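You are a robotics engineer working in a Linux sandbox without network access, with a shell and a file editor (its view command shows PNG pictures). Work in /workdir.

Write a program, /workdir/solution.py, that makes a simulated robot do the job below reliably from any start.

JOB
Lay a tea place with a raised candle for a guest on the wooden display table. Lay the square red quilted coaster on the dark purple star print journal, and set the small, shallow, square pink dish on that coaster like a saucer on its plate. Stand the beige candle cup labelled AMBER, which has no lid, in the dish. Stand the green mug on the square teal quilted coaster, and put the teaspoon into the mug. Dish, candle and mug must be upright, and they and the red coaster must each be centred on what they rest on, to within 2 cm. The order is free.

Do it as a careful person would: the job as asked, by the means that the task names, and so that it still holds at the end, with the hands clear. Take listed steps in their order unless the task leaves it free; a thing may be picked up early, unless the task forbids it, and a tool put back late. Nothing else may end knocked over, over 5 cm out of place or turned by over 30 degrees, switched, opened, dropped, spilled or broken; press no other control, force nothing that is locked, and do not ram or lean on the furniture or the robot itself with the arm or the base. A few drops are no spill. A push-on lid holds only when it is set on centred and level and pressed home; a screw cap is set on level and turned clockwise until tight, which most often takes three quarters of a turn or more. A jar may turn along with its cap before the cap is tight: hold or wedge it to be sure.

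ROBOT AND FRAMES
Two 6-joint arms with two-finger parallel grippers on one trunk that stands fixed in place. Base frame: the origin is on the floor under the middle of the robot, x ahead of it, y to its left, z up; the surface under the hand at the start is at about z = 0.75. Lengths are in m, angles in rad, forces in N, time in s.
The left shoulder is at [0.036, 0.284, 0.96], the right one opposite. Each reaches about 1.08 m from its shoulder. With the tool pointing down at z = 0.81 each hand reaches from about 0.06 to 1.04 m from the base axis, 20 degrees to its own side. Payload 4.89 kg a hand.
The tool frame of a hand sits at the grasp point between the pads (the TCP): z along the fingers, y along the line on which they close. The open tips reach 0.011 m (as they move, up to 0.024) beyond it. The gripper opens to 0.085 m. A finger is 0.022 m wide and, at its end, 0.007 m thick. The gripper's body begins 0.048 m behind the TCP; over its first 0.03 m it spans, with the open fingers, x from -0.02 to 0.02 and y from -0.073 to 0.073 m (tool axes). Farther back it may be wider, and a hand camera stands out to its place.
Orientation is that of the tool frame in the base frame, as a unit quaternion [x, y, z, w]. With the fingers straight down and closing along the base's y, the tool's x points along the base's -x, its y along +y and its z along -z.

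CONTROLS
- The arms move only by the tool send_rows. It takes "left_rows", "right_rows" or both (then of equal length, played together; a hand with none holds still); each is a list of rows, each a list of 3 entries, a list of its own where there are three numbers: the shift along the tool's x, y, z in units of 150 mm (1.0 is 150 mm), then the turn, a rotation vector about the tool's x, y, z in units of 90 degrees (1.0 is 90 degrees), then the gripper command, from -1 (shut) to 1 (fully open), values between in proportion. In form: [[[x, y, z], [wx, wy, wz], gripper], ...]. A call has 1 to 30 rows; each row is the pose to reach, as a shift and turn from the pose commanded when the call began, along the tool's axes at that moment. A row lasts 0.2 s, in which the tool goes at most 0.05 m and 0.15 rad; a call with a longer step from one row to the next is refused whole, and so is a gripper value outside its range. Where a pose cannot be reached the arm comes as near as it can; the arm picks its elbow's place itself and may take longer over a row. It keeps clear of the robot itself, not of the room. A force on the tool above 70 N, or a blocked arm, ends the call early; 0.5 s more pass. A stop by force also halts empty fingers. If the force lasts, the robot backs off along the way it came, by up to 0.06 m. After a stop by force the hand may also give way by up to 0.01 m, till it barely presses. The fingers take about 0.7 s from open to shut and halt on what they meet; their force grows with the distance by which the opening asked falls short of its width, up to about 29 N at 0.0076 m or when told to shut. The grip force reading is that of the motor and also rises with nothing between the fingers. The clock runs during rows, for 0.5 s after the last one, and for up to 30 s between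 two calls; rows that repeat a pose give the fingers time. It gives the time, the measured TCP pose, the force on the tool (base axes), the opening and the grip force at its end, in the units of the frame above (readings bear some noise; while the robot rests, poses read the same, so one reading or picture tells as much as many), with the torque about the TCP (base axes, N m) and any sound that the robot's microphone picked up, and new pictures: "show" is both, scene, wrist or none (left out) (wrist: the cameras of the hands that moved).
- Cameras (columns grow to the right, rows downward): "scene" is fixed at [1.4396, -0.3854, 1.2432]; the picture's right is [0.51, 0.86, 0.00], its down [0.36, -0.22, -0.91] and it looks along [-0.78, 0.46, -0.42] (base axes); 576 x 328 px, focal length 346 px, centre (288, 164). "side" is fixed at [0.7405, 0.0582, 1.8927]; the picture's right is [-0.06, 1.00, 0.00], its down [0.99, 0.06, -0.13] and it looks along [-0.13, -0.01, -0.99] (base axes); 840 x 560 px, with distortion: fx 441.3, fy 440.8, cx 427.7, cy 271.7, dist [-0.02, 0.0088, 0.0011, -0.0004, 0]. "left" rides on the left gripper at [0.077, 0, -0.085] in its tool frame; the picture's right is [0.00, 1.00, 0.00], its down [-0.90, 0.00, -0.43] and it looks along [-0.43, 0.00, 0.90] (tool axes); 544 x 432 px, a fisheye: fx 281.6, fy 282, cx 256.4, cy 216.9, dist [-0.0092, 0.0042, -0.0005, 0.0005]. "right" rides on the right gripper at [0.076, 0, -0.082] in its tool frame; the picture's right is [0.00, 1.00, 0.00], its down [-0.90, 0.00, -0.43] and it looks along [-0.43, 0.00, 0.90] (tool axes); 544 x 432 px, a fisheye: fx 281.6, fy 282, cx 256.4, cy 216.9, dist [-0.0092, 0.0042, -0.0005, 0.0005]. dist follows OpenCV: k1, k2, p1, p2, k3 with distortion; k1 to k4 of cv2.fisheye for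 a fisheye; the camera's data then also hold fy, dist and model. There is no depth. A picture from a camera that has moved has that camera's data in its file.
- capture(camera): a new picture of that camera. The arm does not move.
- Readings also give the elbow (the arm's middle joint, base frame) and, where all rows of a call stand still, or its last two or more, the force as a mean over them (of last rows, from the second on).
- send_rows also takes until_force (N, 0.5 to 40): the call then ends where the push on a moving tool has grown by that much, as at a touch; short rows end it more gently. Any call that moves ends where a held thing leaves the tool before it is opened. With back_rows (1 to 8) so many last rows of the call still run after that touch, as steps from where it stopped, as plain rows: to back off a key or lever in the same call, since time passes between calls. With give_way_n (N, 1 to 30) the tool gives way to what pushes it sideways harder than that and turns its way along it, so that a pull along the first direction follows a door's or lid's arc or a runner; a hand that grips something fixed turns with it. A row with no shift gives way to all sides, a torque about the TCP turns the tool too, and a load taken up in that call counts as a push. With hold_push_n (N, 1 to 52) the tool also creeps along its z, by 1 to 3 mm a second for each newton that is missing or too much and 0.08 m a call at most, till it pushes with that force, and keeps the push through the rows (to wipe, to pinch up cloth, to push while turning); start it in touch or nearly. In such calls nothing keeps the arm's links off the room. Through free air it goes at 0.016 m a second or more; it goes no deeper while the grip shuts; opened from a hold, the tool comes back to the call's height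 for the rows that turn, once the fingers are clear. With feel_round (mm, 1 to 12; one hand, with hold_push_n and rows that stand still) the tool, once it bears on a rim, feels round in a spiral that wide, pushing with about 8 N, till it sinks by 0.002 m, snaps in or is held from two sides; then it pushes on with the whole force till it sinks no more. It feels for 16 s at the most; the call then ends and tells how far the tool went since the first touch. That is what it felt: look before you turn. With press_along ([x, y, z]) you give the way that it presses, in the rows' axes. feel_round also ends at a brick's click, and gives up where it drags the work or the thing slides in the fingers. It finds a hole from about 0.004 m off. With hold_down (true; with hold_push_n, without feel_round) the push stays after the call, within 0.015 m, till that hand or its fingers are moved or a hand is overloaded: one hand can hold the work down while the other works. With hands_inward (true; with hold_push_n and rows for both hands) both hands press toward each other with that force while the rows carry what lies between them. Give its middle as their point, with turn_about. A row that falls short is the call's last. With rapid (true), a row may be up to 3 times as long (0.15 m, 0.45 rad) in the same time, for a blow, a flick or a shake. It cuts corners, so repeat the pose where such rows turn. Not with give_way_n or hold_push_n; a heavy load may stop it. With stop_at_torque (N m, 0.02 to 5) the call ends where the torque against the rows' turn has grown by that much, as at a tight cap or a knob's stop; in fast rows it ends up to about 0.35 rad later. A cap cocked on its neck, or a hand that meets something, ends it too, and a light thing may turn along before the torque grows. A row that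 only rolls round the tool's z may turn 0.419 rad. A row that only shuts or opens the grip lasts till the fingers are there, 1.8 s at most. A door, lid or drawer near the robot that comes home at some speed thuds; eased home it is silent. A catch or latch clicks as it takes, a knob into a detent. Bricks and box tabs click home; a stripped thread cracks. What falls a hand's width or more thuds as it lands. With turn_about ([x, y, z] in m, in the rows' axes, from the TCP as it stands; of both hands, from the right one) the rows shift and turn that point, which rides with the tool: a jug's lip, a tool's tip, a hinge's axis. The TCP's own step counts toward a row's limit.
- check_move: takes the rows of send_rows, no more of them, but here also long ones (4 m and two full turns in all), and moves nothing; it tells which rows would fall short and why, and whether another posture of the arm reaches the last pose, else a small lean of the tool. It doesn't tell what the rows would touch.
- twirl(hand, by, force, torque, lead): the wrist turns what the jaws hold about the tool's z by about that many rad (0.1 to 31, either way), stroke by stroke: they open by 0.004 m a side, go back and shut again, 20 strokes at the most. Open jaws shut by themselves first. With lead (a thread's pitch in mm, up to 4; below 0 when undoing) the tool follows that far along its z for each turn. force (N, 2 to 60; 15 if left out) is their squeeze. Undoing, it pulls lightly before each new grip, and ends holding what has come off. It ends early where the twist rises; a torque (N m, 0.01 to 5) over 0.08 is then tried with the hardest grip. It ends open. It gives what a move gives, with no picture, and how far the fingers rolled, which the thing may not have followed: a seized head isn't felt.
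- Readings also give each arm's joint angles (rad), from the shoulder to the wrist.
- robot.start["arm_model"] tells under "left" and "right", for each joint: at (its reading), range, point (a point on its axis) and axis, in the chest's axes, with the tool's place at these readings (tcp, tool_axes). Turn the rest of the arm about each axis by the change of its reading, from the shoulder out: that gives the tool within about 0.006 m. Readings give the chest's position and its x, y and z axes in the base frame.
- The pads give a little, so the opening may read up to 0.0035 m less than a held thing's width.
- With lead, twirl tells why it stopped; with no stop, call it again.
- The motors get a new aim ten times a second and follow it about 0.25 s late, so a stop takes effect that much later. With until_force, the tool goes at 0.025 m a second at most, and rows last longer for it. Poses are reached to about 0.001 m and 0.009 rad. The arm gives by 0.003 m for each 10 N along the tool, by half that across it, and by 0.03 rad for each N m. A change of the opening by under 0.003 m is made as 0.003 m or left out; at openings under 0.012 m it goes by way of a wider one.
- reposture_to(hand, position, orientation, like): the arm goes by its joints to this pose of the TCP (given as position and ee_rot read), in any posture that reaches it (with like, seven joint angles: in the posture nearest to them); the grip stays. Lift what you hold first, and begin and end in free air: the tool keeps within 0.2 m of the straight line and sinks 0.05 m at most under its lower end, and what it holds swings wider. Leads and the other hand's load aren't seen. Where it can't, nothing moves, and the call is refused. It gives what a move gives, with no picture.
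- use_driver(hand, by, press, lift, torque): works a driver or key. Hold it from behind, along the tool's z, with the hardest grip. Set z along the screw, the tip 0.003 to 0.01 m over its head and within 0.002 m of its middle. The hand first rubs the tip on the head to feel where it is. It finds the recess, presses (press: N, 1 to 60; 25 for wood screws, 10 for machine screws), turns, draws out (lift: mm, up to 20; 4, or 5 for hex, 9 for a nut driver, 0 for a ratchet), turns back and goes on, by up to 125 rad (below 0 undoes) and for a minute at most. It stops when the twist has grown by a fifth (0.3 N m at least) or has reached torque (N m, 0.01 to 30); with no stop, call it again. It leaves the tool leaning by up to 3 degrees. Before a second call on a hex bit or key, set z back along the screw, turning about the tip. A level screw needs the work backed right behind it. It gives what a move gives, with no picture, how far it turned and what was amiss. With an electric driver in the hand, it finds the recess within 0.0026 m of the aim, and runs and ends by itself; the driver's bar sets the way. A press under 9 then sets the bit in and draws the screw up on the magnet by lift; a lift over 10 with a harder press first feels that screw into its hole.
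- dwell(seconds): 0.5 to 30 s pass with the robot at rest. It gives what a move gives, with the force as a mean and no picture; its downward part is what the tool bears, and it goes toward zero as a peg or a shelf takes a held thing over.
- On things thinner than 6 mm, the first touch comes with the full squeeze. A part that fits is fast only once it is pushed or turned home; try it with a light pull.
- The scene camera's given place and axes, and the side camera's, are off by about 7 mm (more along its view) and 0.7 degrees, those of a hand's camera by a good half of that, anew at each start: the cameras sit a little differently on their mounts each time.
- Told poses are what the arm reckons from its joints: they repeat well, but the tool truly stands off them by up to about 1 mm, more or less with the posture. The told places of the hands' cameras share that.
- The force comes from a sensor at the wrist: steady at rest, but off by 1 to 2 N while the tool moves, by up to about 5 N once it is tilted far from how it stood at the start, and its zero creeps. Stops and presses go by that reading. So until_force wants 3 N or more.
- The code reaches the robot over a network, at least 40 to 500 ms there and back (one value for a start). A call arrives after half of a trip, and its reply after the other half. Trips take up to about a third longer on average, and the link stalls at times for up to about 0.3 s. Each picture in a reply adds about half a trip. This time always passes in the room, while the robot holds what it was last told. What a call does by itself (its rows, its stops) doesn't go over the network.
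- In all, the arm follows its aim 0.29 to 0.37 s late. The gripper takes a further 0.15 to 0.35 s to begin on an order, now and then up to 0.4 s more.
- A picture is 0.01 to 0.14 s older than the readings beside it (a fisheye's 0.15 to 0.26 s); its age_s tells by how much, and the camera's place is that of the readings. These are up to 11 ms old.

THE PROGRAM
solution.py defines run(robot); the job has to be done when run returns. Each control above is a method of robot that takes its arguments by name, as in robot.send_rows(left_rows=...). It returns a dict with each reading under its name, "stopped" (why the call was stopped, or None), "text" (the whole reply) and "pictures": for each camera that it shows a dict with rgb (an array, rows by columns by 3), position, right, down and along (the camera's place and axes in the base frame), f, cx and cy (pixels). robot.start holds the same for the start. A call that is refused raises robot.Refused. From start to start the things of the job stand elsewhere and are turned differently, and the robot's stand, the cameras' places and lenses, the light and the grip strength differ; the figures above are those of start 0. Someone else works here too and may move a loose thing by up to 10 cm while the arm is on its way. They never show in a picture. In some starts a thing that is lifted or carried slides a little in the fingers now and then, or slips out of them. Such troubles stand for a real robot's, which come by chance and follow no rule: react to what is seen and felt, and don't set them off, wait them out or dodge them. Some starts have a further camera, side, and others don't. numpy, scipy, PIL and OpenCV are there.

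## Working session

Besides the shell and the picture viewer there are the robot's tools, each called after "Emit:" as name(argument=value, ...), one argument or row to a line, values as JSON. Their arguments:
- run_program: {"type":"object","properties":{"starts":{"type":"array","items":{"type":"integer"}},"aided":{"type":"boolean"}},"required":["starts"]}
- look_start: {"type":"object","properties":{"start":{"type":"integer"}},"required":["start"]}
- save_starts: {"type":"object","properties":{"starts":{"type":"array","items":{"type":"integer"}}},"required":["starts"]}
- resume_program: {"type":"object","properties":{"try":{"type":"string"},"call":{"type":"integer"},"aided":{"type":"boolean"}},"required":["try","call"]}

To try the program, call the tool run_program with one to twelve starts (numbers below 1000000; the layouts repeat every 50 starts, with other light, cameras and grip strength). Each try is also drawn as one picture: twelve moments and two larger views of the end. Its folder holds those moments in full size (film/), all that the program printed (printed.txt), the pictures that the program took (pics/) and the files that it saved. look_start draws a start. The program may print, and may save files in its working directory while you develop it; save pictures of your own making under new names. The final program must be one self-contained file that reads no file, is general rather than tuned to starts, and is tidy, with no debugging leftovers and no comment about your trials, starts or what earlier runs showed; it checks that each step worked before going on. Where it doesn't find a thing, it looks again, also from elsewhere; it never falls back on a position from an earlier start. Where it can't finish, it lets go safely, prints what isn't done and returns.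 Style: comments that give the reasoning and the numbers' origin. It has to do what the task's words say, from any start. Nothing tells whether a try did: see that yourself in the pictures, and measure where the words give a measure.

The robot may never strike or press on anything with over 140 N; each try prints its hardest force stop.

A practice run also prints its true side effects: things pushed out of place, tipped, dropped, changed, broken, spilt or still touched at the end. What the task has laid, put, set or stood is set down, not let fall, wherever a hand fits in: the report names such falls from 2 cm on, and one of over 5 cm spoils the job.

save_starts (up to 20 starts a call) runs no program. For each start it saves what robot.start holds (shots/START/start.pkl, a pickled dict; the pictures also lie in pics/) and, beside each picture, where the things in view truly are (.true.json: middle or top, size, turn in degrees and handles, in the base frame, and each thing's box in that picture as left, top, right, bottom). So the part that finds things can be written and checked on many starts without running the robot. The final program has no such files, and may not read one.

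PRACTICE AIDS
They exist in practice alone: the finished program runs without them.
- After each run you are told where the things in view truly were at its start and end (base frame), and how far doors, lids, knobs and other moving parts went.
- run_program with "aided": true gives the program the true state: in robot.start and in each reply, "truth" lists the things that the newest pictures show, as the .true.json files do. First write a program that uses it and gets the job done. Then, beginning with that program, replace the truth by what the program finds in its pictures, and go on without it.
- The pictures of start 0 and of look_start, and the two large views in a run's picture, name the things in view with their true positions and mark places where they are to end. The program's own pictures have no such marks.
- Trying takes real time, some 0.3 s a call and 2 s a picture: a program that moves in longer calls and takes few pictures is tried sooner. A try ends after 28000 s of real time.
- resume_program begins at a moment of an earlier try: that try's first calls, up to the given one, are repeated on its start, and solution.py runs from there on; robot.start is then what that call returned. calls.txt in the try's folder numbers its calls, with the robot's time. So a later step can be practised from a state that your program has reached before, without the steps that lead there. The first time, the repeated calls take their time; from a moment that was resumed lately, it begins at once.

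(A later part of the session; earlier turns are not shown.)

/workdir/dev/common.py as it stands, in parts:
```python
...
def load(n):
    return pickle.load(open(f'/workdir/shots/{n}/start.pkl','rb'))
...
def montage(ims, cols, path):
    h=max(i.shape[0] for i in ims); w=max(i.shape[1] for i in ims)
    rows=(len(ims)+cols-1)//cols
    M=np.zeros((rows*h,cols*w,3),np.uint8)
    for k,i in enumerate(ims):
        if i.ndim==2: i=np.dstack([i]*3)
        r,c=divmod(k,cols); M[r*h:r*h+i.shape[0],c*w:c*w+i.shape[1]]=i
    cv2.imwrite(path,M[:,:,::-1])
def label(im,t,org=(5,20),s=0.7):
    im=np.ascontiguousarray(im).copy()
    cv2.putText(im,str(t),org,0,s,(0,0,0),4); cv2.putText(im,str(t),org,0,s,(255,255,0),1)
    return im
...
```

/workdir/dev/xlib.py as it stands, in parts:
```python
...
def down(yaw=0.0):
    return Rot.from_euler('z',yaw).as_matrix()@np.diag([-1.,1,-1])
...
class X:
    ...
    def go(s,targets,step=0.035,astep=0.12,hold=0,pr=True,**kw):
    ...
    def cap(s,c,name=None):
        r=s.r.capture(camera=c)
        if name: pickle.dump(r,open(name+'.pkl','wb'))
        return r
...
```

View /workdir/view/a.png

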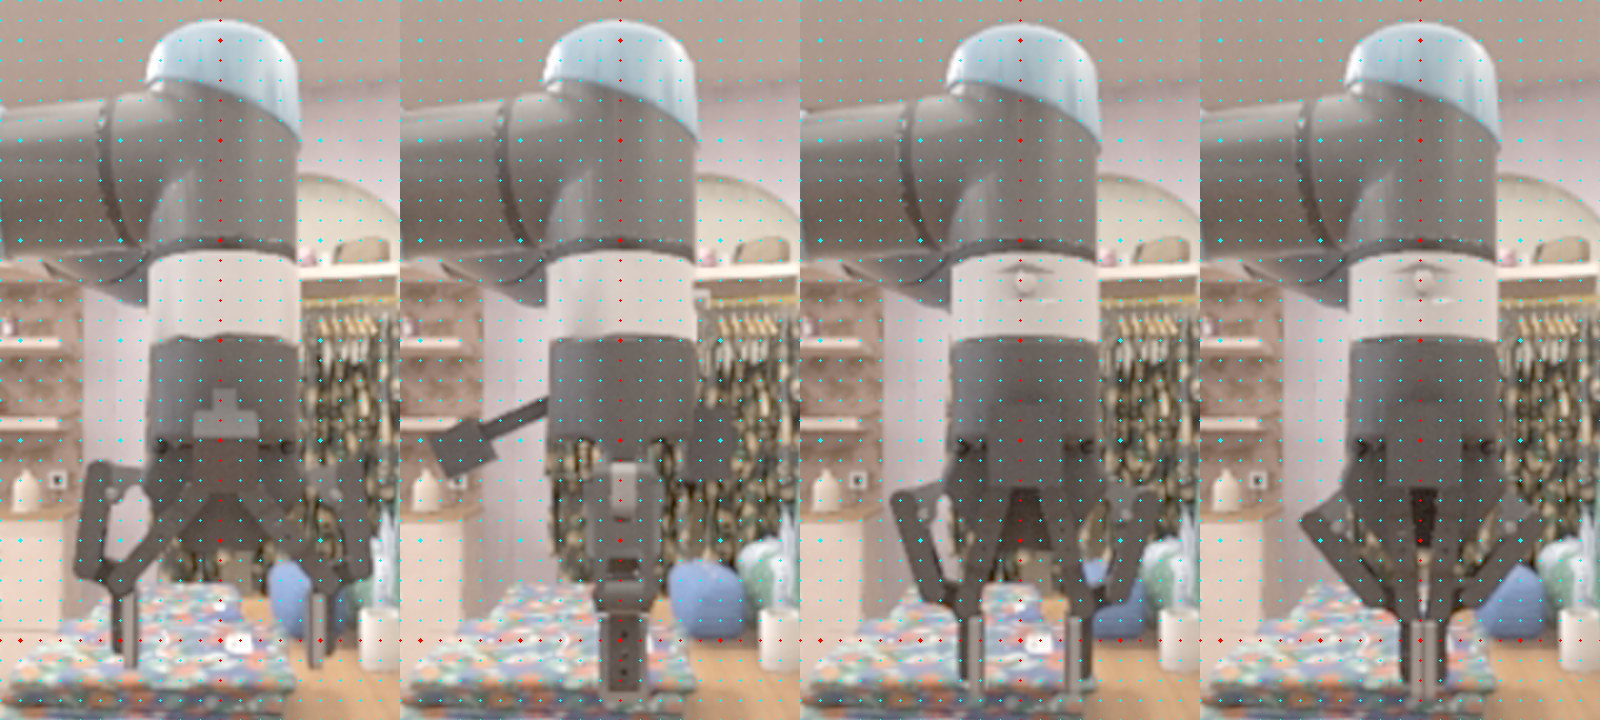

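View /workdir/view/b.png

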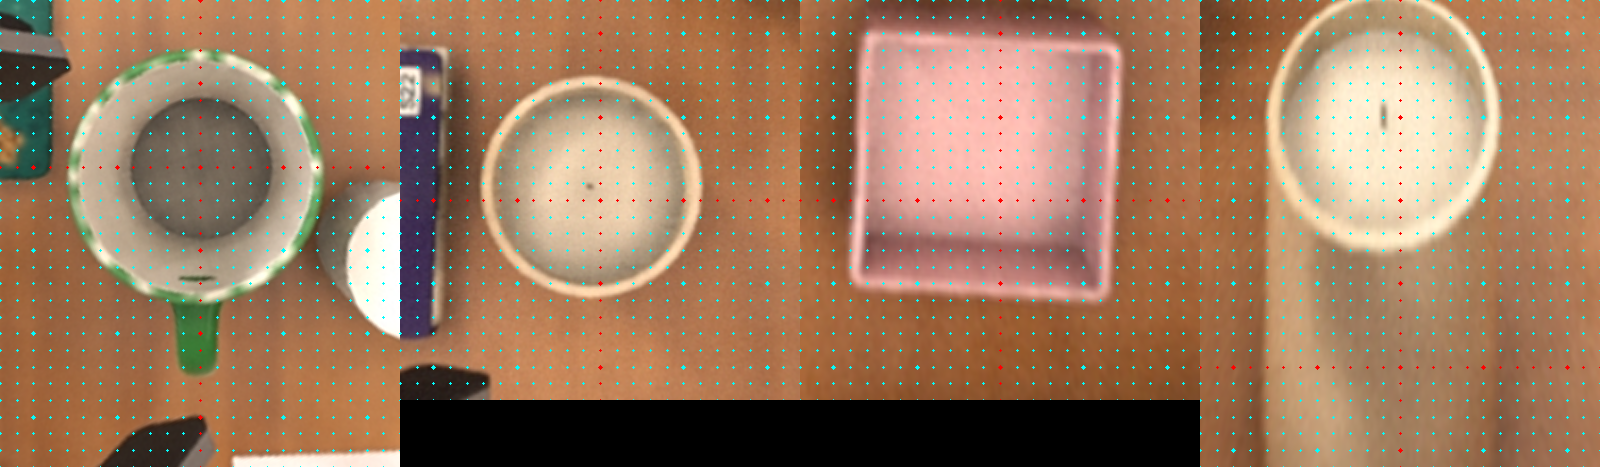

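```bash
cd /workdir; mkdir -p src; cat > src/a_geom.py <<'E'
import itertools
import math
from collections import namedtuple

import cv2
import numpy as np
from scipy import ndimage, optimize
from scipy.spatial.transform import Rotation

HANDS = ("left", "right")
OTHER = {"left": "right", "right": "left"}
UP = np.array([0.0, 0.0, 1.0])
TABLE_Z = 0.75  # given; wherever a millimetre counts, the height is felt
OPEN = 0.085    # the jaws' full opening


# ---------------------------------------------------------------- poses
# A pose is a 4 x 4 matrix; most functions take stacks of them.

def unit(v):
    return v / np.maximum(np.linalg.norm(v, axis=-1, keepdims=True), 1e-12)


def pose(position=(0, 0, 0), axes=np.eye(3)):
    position, axes = np.asarray(position, float), np.asarray(axes, float)
    out = np.zeros(np.broadcast_shapes(position.shape[:-1], axes.shape[:-2]) + (4, 4))
    out[..., :3, :3], out[..., :3, 3], out[..., 3, 3] = axes, position, 1.0
    return out


def turn(vector):
    vector = np.asarray(vector, float)
    return Rotation.from_rotvec(vector.reshape(-1, 3)).as_matrix().reshape(vector.shape + (3,))


def turn_vector(axes):
    return Rotation.from_matrix(axes.reshape(-1, 3, 3)).as_rotvec().reshape(axes.shape[:-1])


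def yaw_turn(angle):
    return turn(np.multiply.outer(angle, UP))


def yaw_of(frame):
    return np.arctan2(frame[..., 1, 0], frame[..., 0, 0])


def heading(angle):
    return np.stack([np.cos(angle), np.sin(angle), np.zeros_like(angle, float)], -1)


def wrap(angle, period=2 * np.pi):
    return (angle + period / 2) % period - period / 2


def inverse(frame):
    back = np.swapaxes(frame[..., :3, :3], -1, -2)
    return pose(-np.einsum("...ij,...j->...i", back, frame[..., :3, 3]), back)


def apply(frame, points):
    """Points (n, 3) given in a frame, or in each of a stack of frames."""
    return points @ np.swapaxes(frame[..., :3, :3], -1, -2) + frame[..., None, :3, 3]


def shifted(frame, by):
    return pose(frame[..., :3, 3] + by, frame[..., :3, :3])


def tool_axes(azimuth, tilt=0.0, flip=0.0):
    """Fingers leaning by tilt from straight down toward the azimuth, closing on a level line.

    The hand camera is behind the fingers and looks toward the azimuth; flip = 1 turns the
    tool half round, which brings the camera to the upper side of a leaning hand.
    """
    lean = turn(np.multiply.outer(-np.asarray(tilt, float), [0.0, 1.0, 0.0]))
    return yaw_turn(azimuth) @ lean @ np.diag([-1.0, 1.0, -1.0]) @ yaw_turn(np.pi * np.asarray(flip))


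def between(a, b, shares):
    """Poses on the straight way from a to b; the shares become the last axis of the stack."""
    shares = np.asarray(shares, float)[:, None]
    swing = turn_vector(b[..., :3, :3] @ np.swapaxes(a[..., :3, :3], -1, -2))
    way = b[..., :3, 3] - a[..., :3, 3]
    return pose(a[..., None, :3, 3] + shares * way[..., None, :],
                turn(shares * swing[..., None, :]) @ a[..., None, :3, :3])


def grid(*choices):
    """All combinations of the choices, as one flat array for each."""
    return [c.ravel() for c in np.meshgrid(*[np.asarray(c, float) for c in choices], indexing="ij")]


# ---------------------------------------------------------------- the arm's shape

def fingertip(opening):
    """How far the tips reach past the TCP: they swing on 57 mm links, 11 mm open, 24 mm shut."""
    return math.sqrt(0.057 ** 2 - (opening / 2 - 0.006) ** 2) - 0.0327


def hand_balls(opening):
    """The hand as balls (x, y, z, radius) in tool axes, measured in the other hand's pictures."""
    tip, half = fingertip(opening), opening / 2
    balls = []
    for side in (-1, 1):
        for x in (-0.0075, 0.0, 0.0075):  # a pad, 22 x 7 mm at its end
            balls.append((x, side * (half + 0.0035), tip - 0.0035, 0.0035))
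        for x, back in itertools.product((-0.0045, 0.0045), (0.014, 0.028)):  # the finger behind it
            balls.append((x, side * (half + 0.007), tip - back, 0.007))
        knuckle = np.array([0.0, side * (half + 0.016), tip - 0.046, 0.015])
        elbow = np.array([0.0, side * (0.05 + half * 0.2), -0.06 - half * 0.55, 0.014])
        balls += [knuckle, (knuckle + elbow) / 2, elbow]
        balls.append((0.0, side * 0.018, -0.066, 0.02))  # the palm
    balls += [(0.0, 0.0, z, 0.04) for z in (-0.1, -0.13, -0.16)]
    balls += [(0.079, 0.0, -0.096, 0.022), (0.055, 0.0, -0.11, 0.012)]  # camera and stalk
    balls.append((-0.04, 0.0, -0.097, 0.024))  # a box on the body's other side
    return np.array(balls)


class Arm:
    """Closed-form kinematics. The right arm is solved as the mirror image of the left one."""

    # Balls along the links: (from point, to point, shares of the way, radius); radii as seen
    # in pictures of the arm. The points are those that Arm.skeleton returns.
    LINKS = ((0, 1, np.linspace(0.3, 1, 5), 0.056), (1, 2, (0.5, 1.0), 0.058),
             (2, 3, np.linspace(0.15, 1, 9), 0.042), (3, 4, (-0.2, 0.3, 0.65), 0.042),
             (4, 5, (-0.3, 0.0, 0.35, 0.7), 0.042), (5, 6, (-0.12, 0.0, 0.12, 0.24), 0.041))

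    def __init__(self, hand, start):
        model = start["arm_model"][hand]
        self.mirror = np.array([1.0, 1.0 if hand == "left" else -1.0, 1.0])
        point = np.array(model["point"]) * self.mirror
        across = np.array(model["axis"][1]) * self.mirror * self.mirror[1]
        along_tool = np.array(model["tool_axes"][2]) * self.mirror
        self.base = point[0] + np.array(start["chest position"]) * self.mirror
        self.limits = np.delete(np.array(model["range"]), 2, axis=0)  # the third entry is no joint
        self.offsets = [(point[k] - point[0]) @ across for k in (1, 3, 5)]
        self.upper = np.linalg.norm(np.cross(point[3] - point[1], across))
        self.fore = np.linalg.norm(np.cross(point[4] - point[3], across))
        to_tcp = np.array(model["tcp"]) * self.mirror - point[5]
        self.tool = to_tcp @ along_tool
        self.wrist = np.linalg.norm(np.cross(to_tcp, along_tool))

    def _mirrored(self, frame):
        signs = np.append(self.mirror, 1.0)
        return frame * signs[:, None] * signs

    def skeleton(self, joints):
        """Shoulder, both ends of the elbow, three wrist points and TCP; and the tool's pose."""
        q = [joints[..., k, None] for k in range(6)]
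        ahead = heading(-joints[..., 0])
        across = np.cross(UP, ahead)

        def slope(angle):
            return np.sin(angle) * ahead + np.cos(angle) * UP

        shoulder = self.base + self.offsets[0] * across
        elbow = self.base + self.offsets[1] * across + self.upper * slope(q[1])
        wrist1 = elbow + self.fore * slope(q[1] + q[2])
        wrist2 = wrist1 + (self.offsets[2] - self.offsets[1]) * across
        axis5 = slope(q[1] + q[2] - q[3] + np.pi / 2)
        wrist3 = wrist2 + self.wrist * axis5
        z = np.cross(across, axis5) * np.sin(q[4]) - across * np.cos(q[4])
        x = np.cross(z, axis5) * np.sin(q[5]) - axis5 * np.cos(q[5])
        tcp = wrist3 + self.tool * z
        points = [shoulder, shoulder + self.upper * slope(q[1]), elbow, wrist1, wrist2, wrist3, tcp]
        tool = pose(tcp, np.stack([x, np.cross(z, x), z], -1))
        return np.stack(points, -2) * self.mirror, self._mirrored(tool)

    def solve(self, tool):
        """Joint angles in the posture the arm starts in, and the reach to spare in m.

        The spare is negative where the pose is out of reach, close to a joint's end, or close to
        the wrist's singular line; a radian counts as 0.2 m in it.
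        """
        tool = self._mirrored(tool)
        x, z = tool[..., :3, 0], tool[..., :3, 2]
        wrist3 = tool[..., :3, 3] - self.tool * z - self.base
        radius = np.maximum(np.hypot(wrist3[..., 0], wrist3[..., 1]), 0.2)
        q1 = np.arcsin(self.offsets[2] / radius) - np.arctan2(wrist3[..., 1], wrist3[..., 0])
        ahead = heading(-q1)
        across = np.cross(UP, ahead)
        axis5 = unit(np.cross(z, across))
        wrist2 = wrist3 - self.wrist * axis5
        out, high = (wrist2 * ahead).sum(-1), wrist2[..., 2]
        span = np.hypot(out, high)
        bend = (span ** 2 - self.upper ** 2 - self.fore ** 2) / (2 * self.upper * self.fore)
        q3 = np.arccos(np.clip(bend, -1, 1))
        q2 = np.arctan2(out, high) - np.arctan2(self.fore * np.sin(q3), self.upper + self.fore * np.cos(q3))
        middle = self.limits[3].mean()
        q4 = middle + wrap(q2 + q3 + np.pi / 2 - np.arctan2((axis5 * ahead).sum(-1), axis5[..., 2]) - middle)
        q5 = np.arccos(np.clip(-(z * across).sum(-1), -1, 1))
        q6 = np.arctan2((x * np.cross(z, axis5)).sum(-1), -(x * axis5).sum(-1))
        joints = np.stack([q1, q2, q3, q4, q5, q6], -1)
        room = np.minimum(joints - self.limits[:, 0], self.limits[:, 1] - joints)
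        room[..., 2] = self.limits[2, 1] - q3  # the stretched end is covered by the span
        room[..., 4] = np.minimum(q5, np.pi - q5) - 0.25
        spare = np.minimum(self.upper + self.fore - span - 0.002, 0.2 * (room.min(-1) - 0.03))
        return joints, np.minimum(spare, radius - 0.21)

    def link_balls(self, joints):
        """Middles (..., n, 3) and radii (n,) of the balls that cover the links."""
        points, _ = self.skeleton(joints)
        middles, radii = [], []
        for a, b, shares, radius in self.LINKS:
            for share in shares:
                middles.append(points[..., a, :] + share * (points[..., b, :] - points[..., a, :]))
                radii.append(radius)
        return np.stack(middles, -2), np.array(radii)
E
cd dev; python3 -c "
import sys; sys.path.insert(0,'../src')
from a_geom import *
from common import load
s=load(0)
for h in HANDS:
    A=Arm(h,s); print(A.base,A.offsets,A.upper,A.fore,A.tool,A.wrist)
    T=pose(s[h+'_position'],Rotation.from_quat(s[h+'_ee_rot']).as_matrix()); print(A.solve(T),s[h+'_joint angles'])
    q=np.array([0.3,0.5,1.2,1.0,1.1,-2.]); print(A.solve(A.skeleton(q)[1]))
print(Arm('left',s).solve(pose([0.7072, 0.2861, 0.7993],Rotation.from_quat([0.736, 0.677, 0.003, -0.003]).as_matrix())),[0.002, 0.641, 0.0, 1.656, 2.297, 1.578, -1.653])
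print(Arm('right',s).solve(pose([0.693, 0.1251, 0.7994],Rotation.from_quat([-0.676, 0.737, -0.003, -0.003]).as_matrix())),[0.552, 1.016, 0.0, 0.927, 1.937, 1.578, -0.934])
print([fingertip(w) for w in (0,0.02,0.04,0.06,0.085)], tool_axes(0.,0.5))
"
cd ..; cat > solution.py <<'E'
import sys,os
sys.path.insert(0,'/workdir/dev'); sys.path.insert(0,'/workdir/src')
from xlib import *
from a_geom import *
ST=[(0.45,0.25,1.08,0,0),(0.50,0.30,1.12,-20,30),(0.5,0.2,1.0,-90,0),(0.47,0.15,1.03,65,12)]
def run(robot):
    x=X(robot); out=[]
    def shot(hs):
        for h in hs:
            out.append((h,{k:v for k,v in x.last.items() if k not in('pictures','truth')},x.cap(h)['pictures'][h]))
    def station(P):
        x.go({h:(T[:3,3],T[:3,:3]) for h,T in P.items()},step=0.045,astep=0.14,hold=3); shot(P)
        x.go({h:(T[:3,3]+T[:3,1]*0.06*(1 if h=='left' else -1),T[:3,:3]) for h,T in P.items()},step=0.03,hold=3); shot(P)
    for a,b,c,al,th in ST:
        station({h:pose([a,s*b,c],tool_axes(s*np.radians(al),np.radians(th))) for h,s in (('left',1),('right',-1))})
    x.go({'left':([0.35,0.5,1.15],down(0)),'right':([0.55,-0.15,1.1],down(0))},step=0.045,astep=0.14)
    station({'right':pose([0.82,-0.03,1.05],tool_axes(np.radians(25),np.radians(15)))})
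    pickle.dump((robot.start,out),open('survey.pkl','wb'))
E
```

```text
[0.0599 0.4201 0.9601] [np.float64(-0.13803822999999998), np.float64(-0.006969579999999962), np.float64(-0.13399703)] 0.42501215177552276 0.39196793021404364 0.24205889 0.10004361765837588
(array([0.17661164, 0.00730819, 1.50897176, 1.51627995, 1.57079633,
       0.17661164]), np.float64(0.2192788845693735)) [0.176, 0.007, 0.0, 1.508, 1.515, 1.571, 0.176]
(array([ 0.3,  0.5,  1.2,  1. ,  1.1, -2. ]), np.float64(0.14043922663942998))
[0.0599 0.4199 0.9601] [np.float64(-0.13796344), np.float64(-0.006958220000000005), np.float64(-0.13400527999999998)] 0.4249948985712859 0.391984614608421 0.24205079000000002 0.09998054630976164
(array([0.16035416, 0.0024435 , 1.73842003, 1.74086353, 1.57079633,
       0.16035416]), np.float64(0.21878399433858103)) [0.161, 0.002, 0.0, 1.738, 1.742, 1.571, 0.161]
(array([ 0.3,  0.5,  1.2,  1. ,  1.1, -2. ]), np.float64(0.14043965688568527))
(array([ 0.00317418,  0.64031747,  1.65437019,  2.29501474,  1.57927514,
       -1.65108531]), np.float64(0.23559396272687372)) [0.002, 0.641, 0.0, 1.656, 2.297, 1.578, -1.653]
(array([ 0.55170754,  1.0143821 ,  0.92886074,  1.93848811,  1.57782353,
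       -0.93278454]), np.float64(0.08438740708409131)) [0.552, 1.016, 0.0, 0.927, 1.937, 1.578, -0.934]
[0.023983330883073556, 0.024159475903317996, 0.02255395913416522, 0.019001063818842256, 0.011080703511935484] [[-0.87758256  0.          0.47942554]
 [ 0.          1.          0.        ]
 [-0.47942554  0.         -0.87758256]]
```

Emit:
run_program(
  starts=[0,8,19,27],
  aided=true,
)

```text
start 0: the program ran to its end; ended at 30 s after 29 calls; force stops 0; side effects: none; picture: runs/006_start0/film.png
truly, at the start (base frame, m): quilted blossom print coaster middle [0.502, 0.221, 0.752], turned 6.0 degrees; cloth-bound star print journal middle [0.692, 0.174, 0.758], turned 2.0 degrees; pin dish middle [1.032, -0.053, 0.761], turned -14.0 degrees; scented candle middle [1.055, 0.152, 0.794], turned 128.0 degrees; mug middle [0.602, -0.038, 0.797], turned -90.0 degrees; quilted tiger print coaster middle [0.428, -0.022, 0.752], turned -3.0 degrees; teaspoon middle [0.536, -0.203, 0.757], turned -86.0 degrees; ticket roll middle [0.7, -0.1, 0.778], turned -90.0 degrees; thank-you card middle [0.69, -0.25, 0.75], turned -88.0 degrees; thank-you card middle [0.69, -0.36, 0.75], turned -92.0 degrees; folded orange grove print pyjama shorts middle [0.516, 0.449, 0.802], turned -92.0 degrees; security tag pin middle [0.815, -0.342, 0.765], turned -90.0 degrees
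truly, at the end (base frame, m): quilted blossom print coaster middle [0.502, 0.221, 0.752], turned 6.0 degrees; cloth-bound star print journal middle [0.692, 0.174, 0.758], turned 2.0 degrees; pin dish middle [1.032, -0.053, 0.761], turned -14.0 degrees; scented candle middle [1.055, 0.152, 0.794], turned 128.0 degrees; mug middle [0.602, -0.038, 0.797], turned -90.0 degrees; quilted tiger print coaster middle [0.428, -0.022, 0.752], turned -3.0 degrees; teaspoon middle [0.536, -0.203, 0.757], turned -86.0 degrees; ticket printer print key middle [0.966, -0.218, 0.842], slid to -0.0 (shut 0.0, open 0.002); ticket printer lid middle [1.044, -0.18, 0.844], turned to -0.0 degrees (shut 0.0, open 105.0); ticket roll middle [0.7, -0.1, 0.778], turned -90.0 degrees; ticket printer middle [0.96, -0.18, 0.795], turned -90.0 degrees; ticket printer power dial middle [1.01, -0.25, 0.8], turned to 0.0 degrees (shut 0.0, open 90.0); embossing press lever middle [0.956, -0.41, 1.013], turned to -0.0 degrees (shut 0.0, open 58.0); thank-you card middle [0.69, -0.25, 0.75], turned -88.0 degrees; security tag pin middle [0.815, -0.342, 0.765], turned -90.0 degrees; folded orange grove print pyjama shorts middle [0.516, 0.449, 0.802], turned -92.0 degrees
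truly, parts that move: ticket printer print key slides from 0 (shut) to 2 (open) mm: -0 at the start, -0 to -0 on the way, -0 at the end; ticket printer lid turns from 0 (shut) to 105 (open) degrees: -0 at the start, -0 to -0 on the way, -0 at the end; ticket printer power dial turns from 0 (shut) to 90 (open) degrees: 0 at the start, 0 to 0 on the way, 0 at the end; embossing press lever turns from 0 (shut) to 58 (open) degrees: -0 at the start, -0 to -0 on the way, -0 at the end
t1.9 left [0.4503, 0.2501, 1.0796] err [ 0.3  0.1 -0.4] F [-0.2, 0.6, 0.6] T [-0.09, -0.03, 0.01] w 0.0851 0.1 None
t1.9 right [0.4501, -0.2497, 1.0804] err [0.1 0.3 0.4] F [0.3, -0.4, -0.2] T [0.07, 0.03, 0.0] w 0.0851 0.1 None
t4.1 left [0.4499, 0.3096, 1.0808] err [-0.1 -0.4  0.8] F [0.3, 0.8, 0.2] T [-0.12, 0.04, -0.02] w 0.0851 0.0 None
t4.1 right [0.4501, -0.3099, 1.0794] err [ 0.1  0.1 -0.6] F [0.1, -0.3, 0.3] T [0.05, 0.01, 0.01] w 0.0851 0.1 None
t6.7 left [0.4998, 0.3005, 1.1195] err [-0.2  0.5 -0.5] F [-0.2, 1.1, 0.1] T [-0.17, -0.06, -0.04] w 0.0851 0.0 None
t6.7 right [0.4997, -0.3005, 1.1204] err [-0.3 -0.5  0.4] F [0.5, -1.3, -0.4] T [0.15, 0.03, 0.13] w 0.0851 0.1 None
t8.7 left [0.5205, 0.3566, 1.1201] err [-0.   0.2  0.1] F [0.1, 0.9, 0.5] T [-0.14, 0.0, -0.04] w 0.0851 0.1 None
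t8.7 right [0.5209, -0.3564, 1.1201] err [ 0.4 -0.   0.1] F [0.1, -1.0, -0.8] T [0.13, -0.05, 0.11] w 0.0851 0.1 None
t12.3 left [0.5, 0.1994, 0.9996] err [ 0.  -0.6 -0.4] F [-0.9, 1.2, 0.8] T [-0.16, -0.11, 0.0] w 0.0851 0.1 None
t12.3 right [0.4989, -0.1995, 0.9997] err [-1.1  0.5 -0.3] F [-0.3, -0.7, 0.5] T [0.09, -0.06, 0.01] w 0.0851 0.0 None
t14.5 left [0.5596, 0.2002, 0.9998] err [-0.4  0.2 -0.2] F [-0.3, 1.3, 0.9] T [-0.19, -0.03, 0.0] w 0.0851 0.0 None
t14.5 right [0.5606, -0.2004, 0.9999] err [ 0.6 -0.4 -0.1] F [-0.2, -0.4, 0.4] T [0.06, -0.06, -0.01] w 0.0851 0.0 None
t20.1 left [0.4704, 0.1501, 1.0308] err [0.4 0.1 0.8] F [0.3, 1.5, 0.8] T [-0.25, 0.03, -0.02] w 0.0851 0.0 None
t20.1 right [0.47, -0.1498, 1.0293] err [ 0.   0.2 -0.7] F [0.7, -0.2, 0.9] T [0.06, 0.09, -0.01] w 0.0851 0.2 None
t22.3 left [0.4151, 0.1754, 1.0294] err [-0.5  0.  -0.6] F [-0.2, 0.5, 0.2] T [-0.09, -0.05, -0.01] w 0.0851 0.0 None
t22.3 right [0.4156, -0.1751, 1.0301] err [-0.   0.3  0.1] F [-0.1, -0.1, 1.4] T [0.05, -0.03, 0.0] w 0.0851 0.0 None
t25.1 left [0.3519, 0.4994, 1.151] err [ 1.9 -0.6  1. ] F [0.1, -0.2, 0.5] T [0.01, 0.03, -0.01] w 0.0851 0.0 None
t25.1 right [0.5497, -0.15, 1.1007] err [-0.3  0.   0.7] F [-0.5, -0.5, -0.2] T [0.07, -0.08, 0.0] w 0.0851 0.0 None
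t27.8 right [0.8204, -0.0306, 1.0496] err [ 0.4 -0.6 -0.4] F [-0.6, -0.9, -0.3] T [0.11, -0.11, 0.04] w 0.0851 0.1 None
t29.7 right [0.8454, -0.0846, 1.0499] err [ 0.  -0.2 -0.1] F [0.1, -0.3, -0.3] T [0.05, 0.0, 0.03] w 0.0851 0.0 None

start 8: the program ran to its end; ended at 33 s after 29 calls; force stops 0; side effects: none; picture: runs/006_start8/film.png
truly, at the start (base frame, m): quilted blossom print coaster middle [0.418, 0.121, 0.752], turned 180.0 degrees; cloth-bound star print journal middle [0.642, 0.12, 0.758], turned 87.0 degrees; pin dish middle [0.851, -0.06, 0.761], turned 177.0 degrees; scented candle middle [0.8, 0.119, 0.794], turned 167.0 degrees; mug middle [0.563, -0.132, 0.797], turned -90.0 degrees; quilted tiger print coaster middle [0.42, -0.05, 0.752], turned -90.0 degrees; teaspoon middle [0.442, -0.267, 0.757], turned 167.0 degrees; quilted tiger print clutch middle [0.791, 0.461, 1.034], turned -93.0 degrees; folded orange grove print pyjama shorts middle [0.466, 0.399, 0.802], turned -92.0 degrees; ticket roll middle [0.65, -0.15, 0.778], turned -90.0 degrees; folded orange grove print pyjama shorts middle [0.461, 0.396, 0.781], turned -90.0 degrees; thank-you card middle [0.64, -0.3, 0.75], turned -88.0 degrees; folded orange grove print pyjama shorts middle [0.456, 0.399, 0.76], turned -92.0 degrees; thank-you card middle [0.64, -0.41, 0.75], turned -92.0 degrees; quilted tiger print tote bag middle [0.876, 0.468, 1.053], turned -93.0 degrees; star print scrunchie middle [0.694, 0.498, 0.765], turned -90.0 degrees
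truly, at the end (base frame, m): quilted blossom print coaster middle [0.418, 0.121, 0.752], turned 180.0 degrees; cloth-bound star print journal middle [0.642, 0.12, 0.758], turned 87.0 degrees; pin dish middle [0.851, -0.06, 0.761], turned 177.0 degrees; scented candle middle [0.8, 0.119, 0.794], turned 167.0 degrees; mug middle [0.563, -0.132, 0.797], turned -90.0 degrees; quilted tiger print coaster middle [0.42, -0.05, 0.752], turned -90.0 degrees; teaspoon middle [0.442, -0.267, 0.757], turned 167.0 degrees; ticket printer print key middle [0.916, -0.268, 0.842], slid to -0.0 (shut 0.0, open 0.002); ticket printer lid middle [0.994, -0.23, 0.844], turned to -0.0 degrees (shut 0.0, open 105.0); ticket printer middle [0.91, -0.23, 0.795], turned -90.0 degrees; ticket roll middle [0.65, -0.15, 0.778], turned -90.0 degrees; ticket printer power dial middle [0.96, -0.3, 0.8], turned to 0.0 degrees (shut 0.0, open 90.0); folded orange grove print pyjama shorts middle [0.466, 0.399, 0.802], turned -92.0 degrees; embossing press lever middle [0.906, -0.46, 1.013], turned to -0.0 degrees (shut 0.0, open 58.0); folded orange grove print pyjama shorts middle [0.461, 0.396, 0.781], turned -90.0 degrees; folded orange grove print pyjama shorts middle [0.456, 0.399, 0.76], turned -92.0 degrees
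truly, parts that move: embossing press lever turns from 0 (shut) to 58 (open) degrees: -0 at the start, -0 to -0 on the way, -0 at the end; ticket printer print key slides from 0 (shut) to 2 (open) mm: -0 at the start, -0 to -0 on the way, -0 at the end; ticket printer lid turns from 0 (shut) to 105 (open) degrees: -0 at the start, -0 to -0 on the way, -0 at the end; ticket printer power dial turns from 0 (shut) to 90 (open) degrees: 0 at the start, 0 to 0 on the way, 0 at the end
t2.0 left [0.4498, 0.2501, 1.08] err [-0.2  0.1  0. ] F [0.3, 0.0, -0.3] T [0.01, 0.05, 0.01] w 0.0852 0.0 None
t2.0 right [0.4499, -0.2496, 1.0796] err [-0.1  0.4 -0.4] F [-0.3, 0.5, -0.2] T [-0.07, -0.04, 0.01] w 0.0852 0.0 None
t4.5 left [0.4498, 0.309, 1.0796] err [-0.2 -1.  -0.4] F [0.5, -0.8, -0.2] T [0.13, 0.08, -0.01] w 0.0852 0.1 None
t4.5 right [0.4502, -0.3098, 1.0808] err [0.2 0.2 0.8] F [0.0, 0.2, -0.1] T [-0.02, 0.02, 0.0] w 0.0852 0.0 None
t7.4 left [0.5001, 0.3009, 1.1205] err [0.1 0.9 0.5] F [0.5, -0.3, -0.5] T [-0.02, 0.01, 0.0] w 0.0852 0.1 None
t7.4 right [0.4999, -0.3008, 1.1203] err [-0.1 -0.8  0.3] F [0.1, -0.4, 0.8] T [0.05, 0.05, 0.04] w 0.0852 0.1 None
t9.7 left [0.5206, 0.3563, 1.1193] err [ 0.1 -0.1 -0.7] F [1.2, -0.2, -0.7] T [-0.03, 0.11, -0.03] w 0.0852 0.1 None
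t9.7 right [0.5214, -0.3564, 1.1192] err [ 0.9 -0.  -0.8] F [-0.4, 0.2, 1.5] T [-0.04, 0.06, -0.01] w 0.0852 0.2 None
t13.6 left [0.5, 0.2003, 1.0004] err [0.  0.3 0.4] F [0.1, 0.0, 0.5] T [0.01, 0.02, 0.01] w 0.0852 0.0 None
t13.6 right [0.5003, -0.1989, 1.0008] err [0.3 1.1 0.8] F [0.3, -0.3, 0.0] T [0.03, 0.05, 0.01] w 0.0852 0.1 None
t16.1 left [0.5604, 0.1999, 0.9997] err [ 0.4 -0.1 -0.3] F [-0.1, -0.3, -0.4] T [0.05, -0.01, -0.01] w 0.0852 0.0 None
t16.1 right [0.56, -0.2009, 1.0] err [ 0.  -0.9  0. ] F [-0.1, -0.1, -0.2] T [0.0, -0.02, 0.01] w 0.0852 0.1 None
t22.0 left [0.4698, 0.1502, 1.0297] err [-0.2  0.2 -0.3] F [0.2, -0.1, -0.5] T [0.03, 0.03, 0.02] w 0.0852 0.2 None
t22.0 right [0.4699, -0.1495, 1.0301] err [-0.1  0.5  0.1] F [-0.1, -0.2, 0.8] T [0.06, -0.01, 0.0] w 0.0852 0.0 None
t24.5 left [0.4156, 0.1744, 1.0302] err [-0.  -1.   0.2] F [0.1, 0.0, -0.3] T [0.0, 0.01, 0.0] w 0.0852 0.1 None
t24.5 right [0.416, -0.1749, 1.0293] err [ 0.4  0.5 -0.7] F [1.0, 0.1, -0.4] T [-0.03, 0.14, -0.01] w 0.0852 0.1 None
t27.6 left [0.3493, 0.5, 1.1499] err [-0.7  0.  -0.1] F [0.2, 0.3, 0.1] T [-0.05, 0.03, 0.0] w 0.0852 0.0 None
t27.6 right [0.5504, -0.1503, 1.1005] err [ 0.4 -0.3  0.5] F [0.4, -0.6, -0.5] T [0.09, 0.06, 0.01] w 0.0852 0.0 None
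t30.4 right [0.8199, -0.0303, 1.0505] err [-0.1 -0.3  0.5] F [-0.1, -0.3, 0.3] T [0.03, -0.02, 0.02] w 0.0852 0.0 None
t32.4 right [0.8454, -0.0847, 1.0509] err [ 0.  -0.3  0.9] F [0.1, -0.3, 0.6] T [0.03, 0.04, 0.02] w 0.0852 0.0 None

start 19: the program ran to its end; ended at 41 s after 29 calls; force stops 0; side effects: none; picture: runs/006_start19/film.png
truly, at the start (base frame, m): quilted blossom print coaster middle [0.315, 0.254, 0.752], turned -68.0 degrees; cloth-bound star print journal middle [0.52, 0.24, 0.758], turned -90.0 degrees; pin dish middle [0.854, 0.01, 0.761], turned 77.0 degrees; scented candle middle [0.89, 0.154, 0.794], turned 178.0 degrees; mug middle [0.585, 0.061, 0.797], turned -90.0 degrees; quilted tiger print coaster middle [0.326, 0.033, 0.752], turned 72.0 degrees; teaspoon middle [0.364, -0.242, 0.757], turned -85.0 degrees; quilted tiger print clutch middle [0.691, 0.561, 1.034], turned -93.0 degrees; ticket roll middle [0.55, -0.05, 0.778], turned -90.0 degrees; folded orange grove print pyjama shorts middle [0.366, 0.499, 0.802], turned -92.0 degrees; quilted tiger print tote bag middle [0.776, 0.568, 1.053], turned -93.0 degrees; folded orange grove print pyjama shorts middle [0.361, 0.496, 0.781], turned -90.0 degrees; thank-you card middle [0.54, -0.2, 0.75], turned -88.0 degrees; folded orange grove print pyjama shorts middle [0.356, 0.499, 0.76], turned -92.0 degrees
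truly, at the end (base frame, m): quilted blossom print coaster middle [0.315, 0.254, 0.752], turned -68.0 degrees; cloth-bound star print journal middle [0.52, 0.24, 0.758], turned -90.0 degrees; pin dish middle [0.854, 0.01, 0.761], turned 77.0 degrees; scented candle middle [0.89, 0.154, 0.794], turned 178.0 degrees; mug middle [0.585, 0.061, 0.797], turned -90.0 degrees; quilted tiger print coaster middle [0.326, 0.033, 0.752], turned 72.0 degrees; teaspoon middle [0.364, -0.242, 0.757], turned -85.0 degrees; ticket printer lid middle [0.894, -0.13, 0.844], turned to -0.0 degrees (shut 0.0, open 105.0); ticket printer print key middle [0.816, -0.168, 0.842], slid to -0.0 (shut 0.0, open 0.002); ticket printer middle [0.81, -0.13, 0.795], turned -90.0 degrees; ticket printer power dial middle [0.86, -0.2, 0.8], turned to 0.0 degrees (shut 0.0, open 90.0); embossing press lever middle [0.806, -0.36, 1.013], turned to -0.0 degrees (shut 0.0, open 58.0); folded orange grove print pyjama shorts middle [0.366, 0.499, 0.802], turned -92.0 degrees; embossing press ram middle [0.82, -0.36, 0.824], slid to -0.0 (shut 0.0, open 0.027); quilted tiger print clutch middle [0.691, 0.561, 1.034], turned -93.0 degrees; folded orange grove print pyjama shorts middle [0.361, 0.496, 0.781], turned -90.0 degrees
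truly, parts that move: embossing press lever turns from 0 (shut) to 58 (open) degrees: -0 at the start, -0 to -0 on the way, -0 at the end; ticket printer print key slides from 0 (shut) to 2 (open) mm: -0 at the start, -0 to -0 on the way, -0 at the end; ticket printer lid turns from 0 (shut) to 105 (open) degrees: -0 at the start, -0 to -0 on the way, -0 at the end; ticket printer power dial turns from 0 (shut) to 90 (open) degrees: 0 at the start, 0 to 0 on the way, 0 at the end; embossing press ram slides from 0 (shut) to 27 (open) mm: -0 at the start, -0 to -0 on the way, -0 at the end
t2.2 left [0.4504, 0.2504, 1.0797] err [ 0.4  0.4 -0.3] F [-0.2, 0.2, 0.9] T [-0.04, -0.03, 0.02] w 0.0851 0.0 None
t2.2 right [0.4504, -0.2502, 1.0804] err [ 0.4 -0.2  0.4] F [-0.6, 0.5, -0.3] T [-0.07, -0.08, 0.01] w 0.0851 0.0 None
t5.4 left [0.4489, 0.3095, 1.0807] err [-1.1 -0.5  0.7] F [0.0, -0.6, 0.5] T [0.08, -0.01, 0.0] w 0.0851 0.1 None
t5.4 right [0.4497, -0.3097, 1.0798] err [-0.3  0.3 -0.2] F [-0.4, 1.1, 0.0] T [-0.15, -0.05, 0.01] w 0.0851 0.2 None
t9.2 left [0.5005, 0.3, 1.1197] err [ 0.5  0.  -0.3] F [-0.3, 0.5, 1.0] T [-0.03, 0.05, -0.04] w 0.0851 0.1 None
t9.2 right [0.4997, -0.2998, 1.1203] err [-0.3  0.2  0.3] F [-0.3, 3.1, 1.4] T [-0.51, 0.05, -0.29] w 0.0851 0.1 None
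t12.5 left [0.5206, 0.3567, 1.1199] err [ 0.1  0.3 -0.1] F [-0.5, -0.1, 0.7] T [0.04, 0.0, 0.0] w 0.0851 0.0 None
t12.5 right [0.5211, -0.3566, 1.1195] err [ 0.6 -0.2 -0.5] F [-0.1, 3.6, 1.2] T [-0.55, 0.09, -0.27] w 0.0851 0.0 None
t17.3 left [0.5002, 0.1993, 0.9998] err [ 0.2 -0.7 -0.2] F [0.6, -0.3, 0.0] T [0.04, 0.09, 0.01] w 0.0851 0.0 None
t17.3 right [0.4992, -0.2005, 1.0004] err [-0.8 -0.5  0.4] F [-0.7, -0.3, 0.0] T [0.05, -0.11, 0.03] w 0.0851 0.1 None
t20.6 left [0.5597, 0.2004, 0.9993] err [-0.3  0.4 -0.7] F [-0.4, -0.6, 0.8] T [0.07, -0.06, 0.0] w 0.0851 0.1 None
t20.6 right [0.5598, -0.1991, 0.9997] err [-0.2  0.9 -0.3] F [-0.4, 0.3, -0.2] T [-0.03, -0.06, 0.02] w 0.0851 0.0 None
t27.4 left [0.4702, 0.1499, 1.0306] err [ 0.2 -0.1  0.6] F [-0.2, 1.2, 0.6] T [-0.18, -0.01, -0.03] w 0.0851 0.1 None
t27.4 right [0.4702, -0.1508, 1.0307] err [ 0.2 -0.8  0.7] F [-0.9, 0.8, -0.6] T [-0.11, -0.12, 0.03] w 0.0851 0.0 None
t30.8 left [0.4158, 0.1754, 1.0292] err [ 0.2  0.  -0.8] F [0.5, 0.7, 0.7] T [-0.13, 0.07, 0.0] w 0.0851 0.1 None
t30.8 right [0.4154, -0.1748, 1.0293] err [-0.2  0.6 -0.7] F [-0.8, 0.4, -0.3] T [-0.07, -0.1, 0.04] w 0.0851 0.1 None
t34.8 left [0.3489, 0.4992, 1.1506] err [-1.1 -0.8  0.6] F [-0.1, -0.3, -0.1] T [0.05, -0.03, -0.02] w 0.0851 0.0 None
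t34.8 right [0.5506, -0.15, 1.1001] err [0.6 0.  0.1] F [-0.9, 0.1, 0.6] T [-0.01, -0.13, 0.02] w 0.0851 0.0 None
t37.7 right [0.8196, -0.031, 1.0499] err [-0.4 -1.  -0.1] F [-0.2, 1.7, 0.0] T [-0.28, -0.03, -0.06] w 0.0851 0.1 None
t40.3 right [0.8454, -0.0841, 1.0499] err [ 0.   0.3 -0.1] F [-0.2, 1.8, 0.9] T [-0.28, 0.01, -0.09] w 0.0851 0.1 None

start 27: the program ran to its end; ended at 44 s after 29 calls; force stops 0; side effects: none; picture: runs/006_start27/film.png
truly, at the start (base frame, m): quilted blossom print coaster middle [0.439, 0.211, 0.752], turned -14.0 degrees; cloth-bound star print journal middle [0.693, 0.175, 0.758], turned -176.0 degrees; pin dish middle [0.997, -0.018, 0.761], turned -150.0 degrees; scented candle middle [1.073, 0.113, 0.794], turned 40.0 degrees; mug middle [0.82, -0.038, 0.797], turned -90.0 degrees; quilted tiger print coaster middle [0.43, 0.021, 0.752], turned -88.0 degrees; teaspoon middle [0.437, -0.231, 0.757], turned -143.0 degrees; ticket roll middle [0.7, -0.1, 0.778], turned -90.0 degrees; thank-you card middle [0.69, -0.25, 0.75], turned -88.0 degrees; thank-you card middle [0.69, -0.36, 0.75], turned -92.0 degrees; security tag pin middle [0.815, -0.342, 0.765], turned -90.0 degrees; folded orange grove print pyjama shorts middle [0.516, 0.449, 0.802], turned -92.0 degrees; security tag middle [0.815, -0.35, 0.76], turned -90.0 degrees; folded orange grove print pyjama shorts middle [0.511, 0.446, 0.781], turned -90.0 degrees; ticket printer print key middle [0.966, -0.218, 0.842], slid to -0.0 (shut 0.0, open 0.002); embossing press lever middle [0.956, -0.41, 1.013], turned to -0.0 degrees (shut 0.0, open 58.0)
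truly, at the end (base frame, m): quilted blossom print coaster middle [0.439, 0.211, 0.752], turned -14.0 degrees; cloth-bound star print journal middle [0.693, 0.175, 0.758], turned -176.0 degrees; pin dish middle [0.997, -0.018, 0.761], turned -150.0 degrees; scented candle middle [1.073, 0.113, 0.794], turned 40.0 degrees; mug middle [0.82, -0.038, 0.797], turned -90.0 degrees; quilted tiger print coaster middle [0.43, 0.021, 0.752], turned -88.0 degrees; teaspoon middle [0.437, -0.231, 0.757], turned -143.0 degrees; ticket printer print key middle [0.966, -0.218, 0.842], slid to -0.0 (shut 0.0, open 0.002); ticket printer lid middle [1.044, -0.18, 0.844], turned to -0.0 degrees (shut 0.0, open 105.0); ticket roll middle [0.7, -0.1, 0.778], turned -90.0 degrees; ticket printer middle [0.96, -0.18, 0.795], turned -90.0 degrees; ticket printer power dial middle [1.01, -0.25, 0.8], turned to 0.0 degrees (shut 0.0, open 90.0); embossing press lever middle [0.956, -0.41, 1.013], turned to -0.0 degrees (shut 0.0, open 58.0); thank-you card middle [0.69, -0.25, 0.75], turned -88.0 degrees; security tag pin middle [0.815, -0.342, 0.765], turned -90.0 degrees; folded orange grove print pyjama shorts middle [0.516, 0.449, 0.802], turned -92.0 degrees
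truly, parts that move: ticket printer print key slides from 0 (shut) to 2 (open) mm: -0 at the start, -0 to -0 on the way, -0 at the end; embossing press lever turns from 0 (shut) to 58 (open) degrees: -0 at the start, -0 to -0 on the way, -0 at the end; ticket printer lid turns from 0 (shut) to 105 (open) degrees: -0 at the start, -0 to -0 on the way, -0 at the end; ticket printer power dial turns from 0 (shut) to 90 (open) degrees: 0 at the start, 0 to 0 on the way, 0 at the end
t2.3 left [0.4495, 0.2498, 1.08] err [-0.5 -0.2  0. ] F [-0.5, 0.2, -0.1] T [-0.03, -0.08, 0.01] w 0.0853 0.1 None
t2.3 right [0.45, -0.2503, 1.0798] err [ 0.  -0.3 -0.2] F [-0.2, 0.3, 0.9] T [-0.03, -0.03, 0.01] w 0.0853 0.1 None
t5.8 left [0.4503, 0.3104, 1.0799] err [ 0.3  0.4 -0.1] F [-0.8, -0.1, -0.4] T [0.01, -0.12, 0.0] w 0.0853 0.0 None
t5.8 right [0.45, -0.3096, 1.0805] err [0.  0.4 0.5] F [-0.8, 0.2, 0.4] T [-0.04, -0.12, 0.0] w 0.0853 0.0 None
t9.8 left [0.4998, 0.2995, 1.1206] err [-0.2 -0.5  0.6] F [-1.1, 0.1, -0.6] T [-0.02, -0.19, 0.0] w 0.0853 0.0 None
t9.8 right [0.4995, -0.3001, 1.1206] err [-0.5 -0.1  0.6] F [-0.6, -0.8, -0.6] T [0.06, -0.12, 0.05] w 0.0853 0.1 None
t13.4 left [0.5212, 0.3566, 1.12] err [0.7 0.2 0. ] F [-1.4, 1.2, 0.2] T [-0.14, -0.17, -0.04] w 0.0853 0.1 None
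t13.4 right [0.5209, -0.3564, 1.1193] err [ 0.4 -0.  -0.7] F [-0.6, -0.9, -0.3] T [0.07, -0.1, 0.06] w 0.0853 0.2 None
t18.4 left [0.4998, 0.1998, 1.0002] err [-0.2 -0.2  0.2] F [-0.9, 0.6, -0.1] T [-0.1, -0.14, 0.01] w 0.0853 0.1 None
t18.4 right [0.5005, -0.1996, 1.0001] err [0.5 0.4 0.1] F [-0.4, 0.4, 0.6] T [-0.06, -0.07, 0.0] w 0.0853 0.0 None
t21.9 left [0.5597, 0.1998, 1.0] err [-0.3 -0.2  0. ] F [-0.7, -0.8, 0.2] T [0.1, -0.09, -0.01] w 0.0853 0.0 None
t21.9 right [0.5599, -0.2002, 1.0006] err [-0.1 -0.2  0.6] F [0.2, 0.2, 0.2] T [-0.03, 0.04, 0.0] w 0.0853 0.1 None
t28.9 left [0.4703, 0.1497, 1.0298] err [ 0.3 -0.3 -0.2] F [-0.6, -0.4, -1.4] T [0.1, -0.09, -0.02] w 0.0853 0.0 None
t28.9 right [0.4706, -0.1498, 1.0299] err [ 0.6  0.2 -0.1] F [0.0, 0.1, 0.2] T [0.0, 0.0, 0.01] w 0.0853 0.1 None
t32.5 left [0.4156, 0.1757, 1.0297] err [-0.   0.3 -0.3] F [-0.5, 0.7, 0.1] T [-0.1, -0.05, -0.02] w 0.0853 0.0 None
t32.5 right [0.4155, -0.1754, 1.03] err [-0.1 -0.   0. ] F [0.5, 0.2, -0.4] T [-0.03, 0.07, -0.01] w 0.0853 0.0 None
t36.8 left [0.3494, 0.5001, 1.1496] err [-0.6  0.1 -0.4] F [-0.5, 0.0, -0.7] T [-0.02, -0.06, 0.0] w 0.0853 0.0 None
t36.8 right [0.5499, -0.1499, 1.0993] err [-0.1  0.1 -0.7] F [-0.3, 0.2, 0.5] T [-0.03, -0.05, 0.0] w 0.0853 0.1 None
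t39.8 right [0.8196, -0.0289, 1.0511] err [-0.4  1.1  1.1] F [-0.6, -1.3, -0.5] T [0.17, -0.1, 0.04] w 0.0853 0.1 None
t42.6 right [0.8456, -0.0843, 1.0502] err [0.2 0.1 0.2] F [-0.8, -0.6, -0.2] T [0.06, -0.11, 0.03] w 0.0853 0.1 None
```

```bash
cd /workdir/dev; python3 -c "
from common import *
s,out=pickle.load(open('../runs/006_start27/survey.pkl','rb'))
montage([label(p['rgb'],f'{k}{h}') for k,(h,_,p) in enumerate(out) if k%4<2 and k<17],3,'../view/a.png')"
```

```text
(no output)
```

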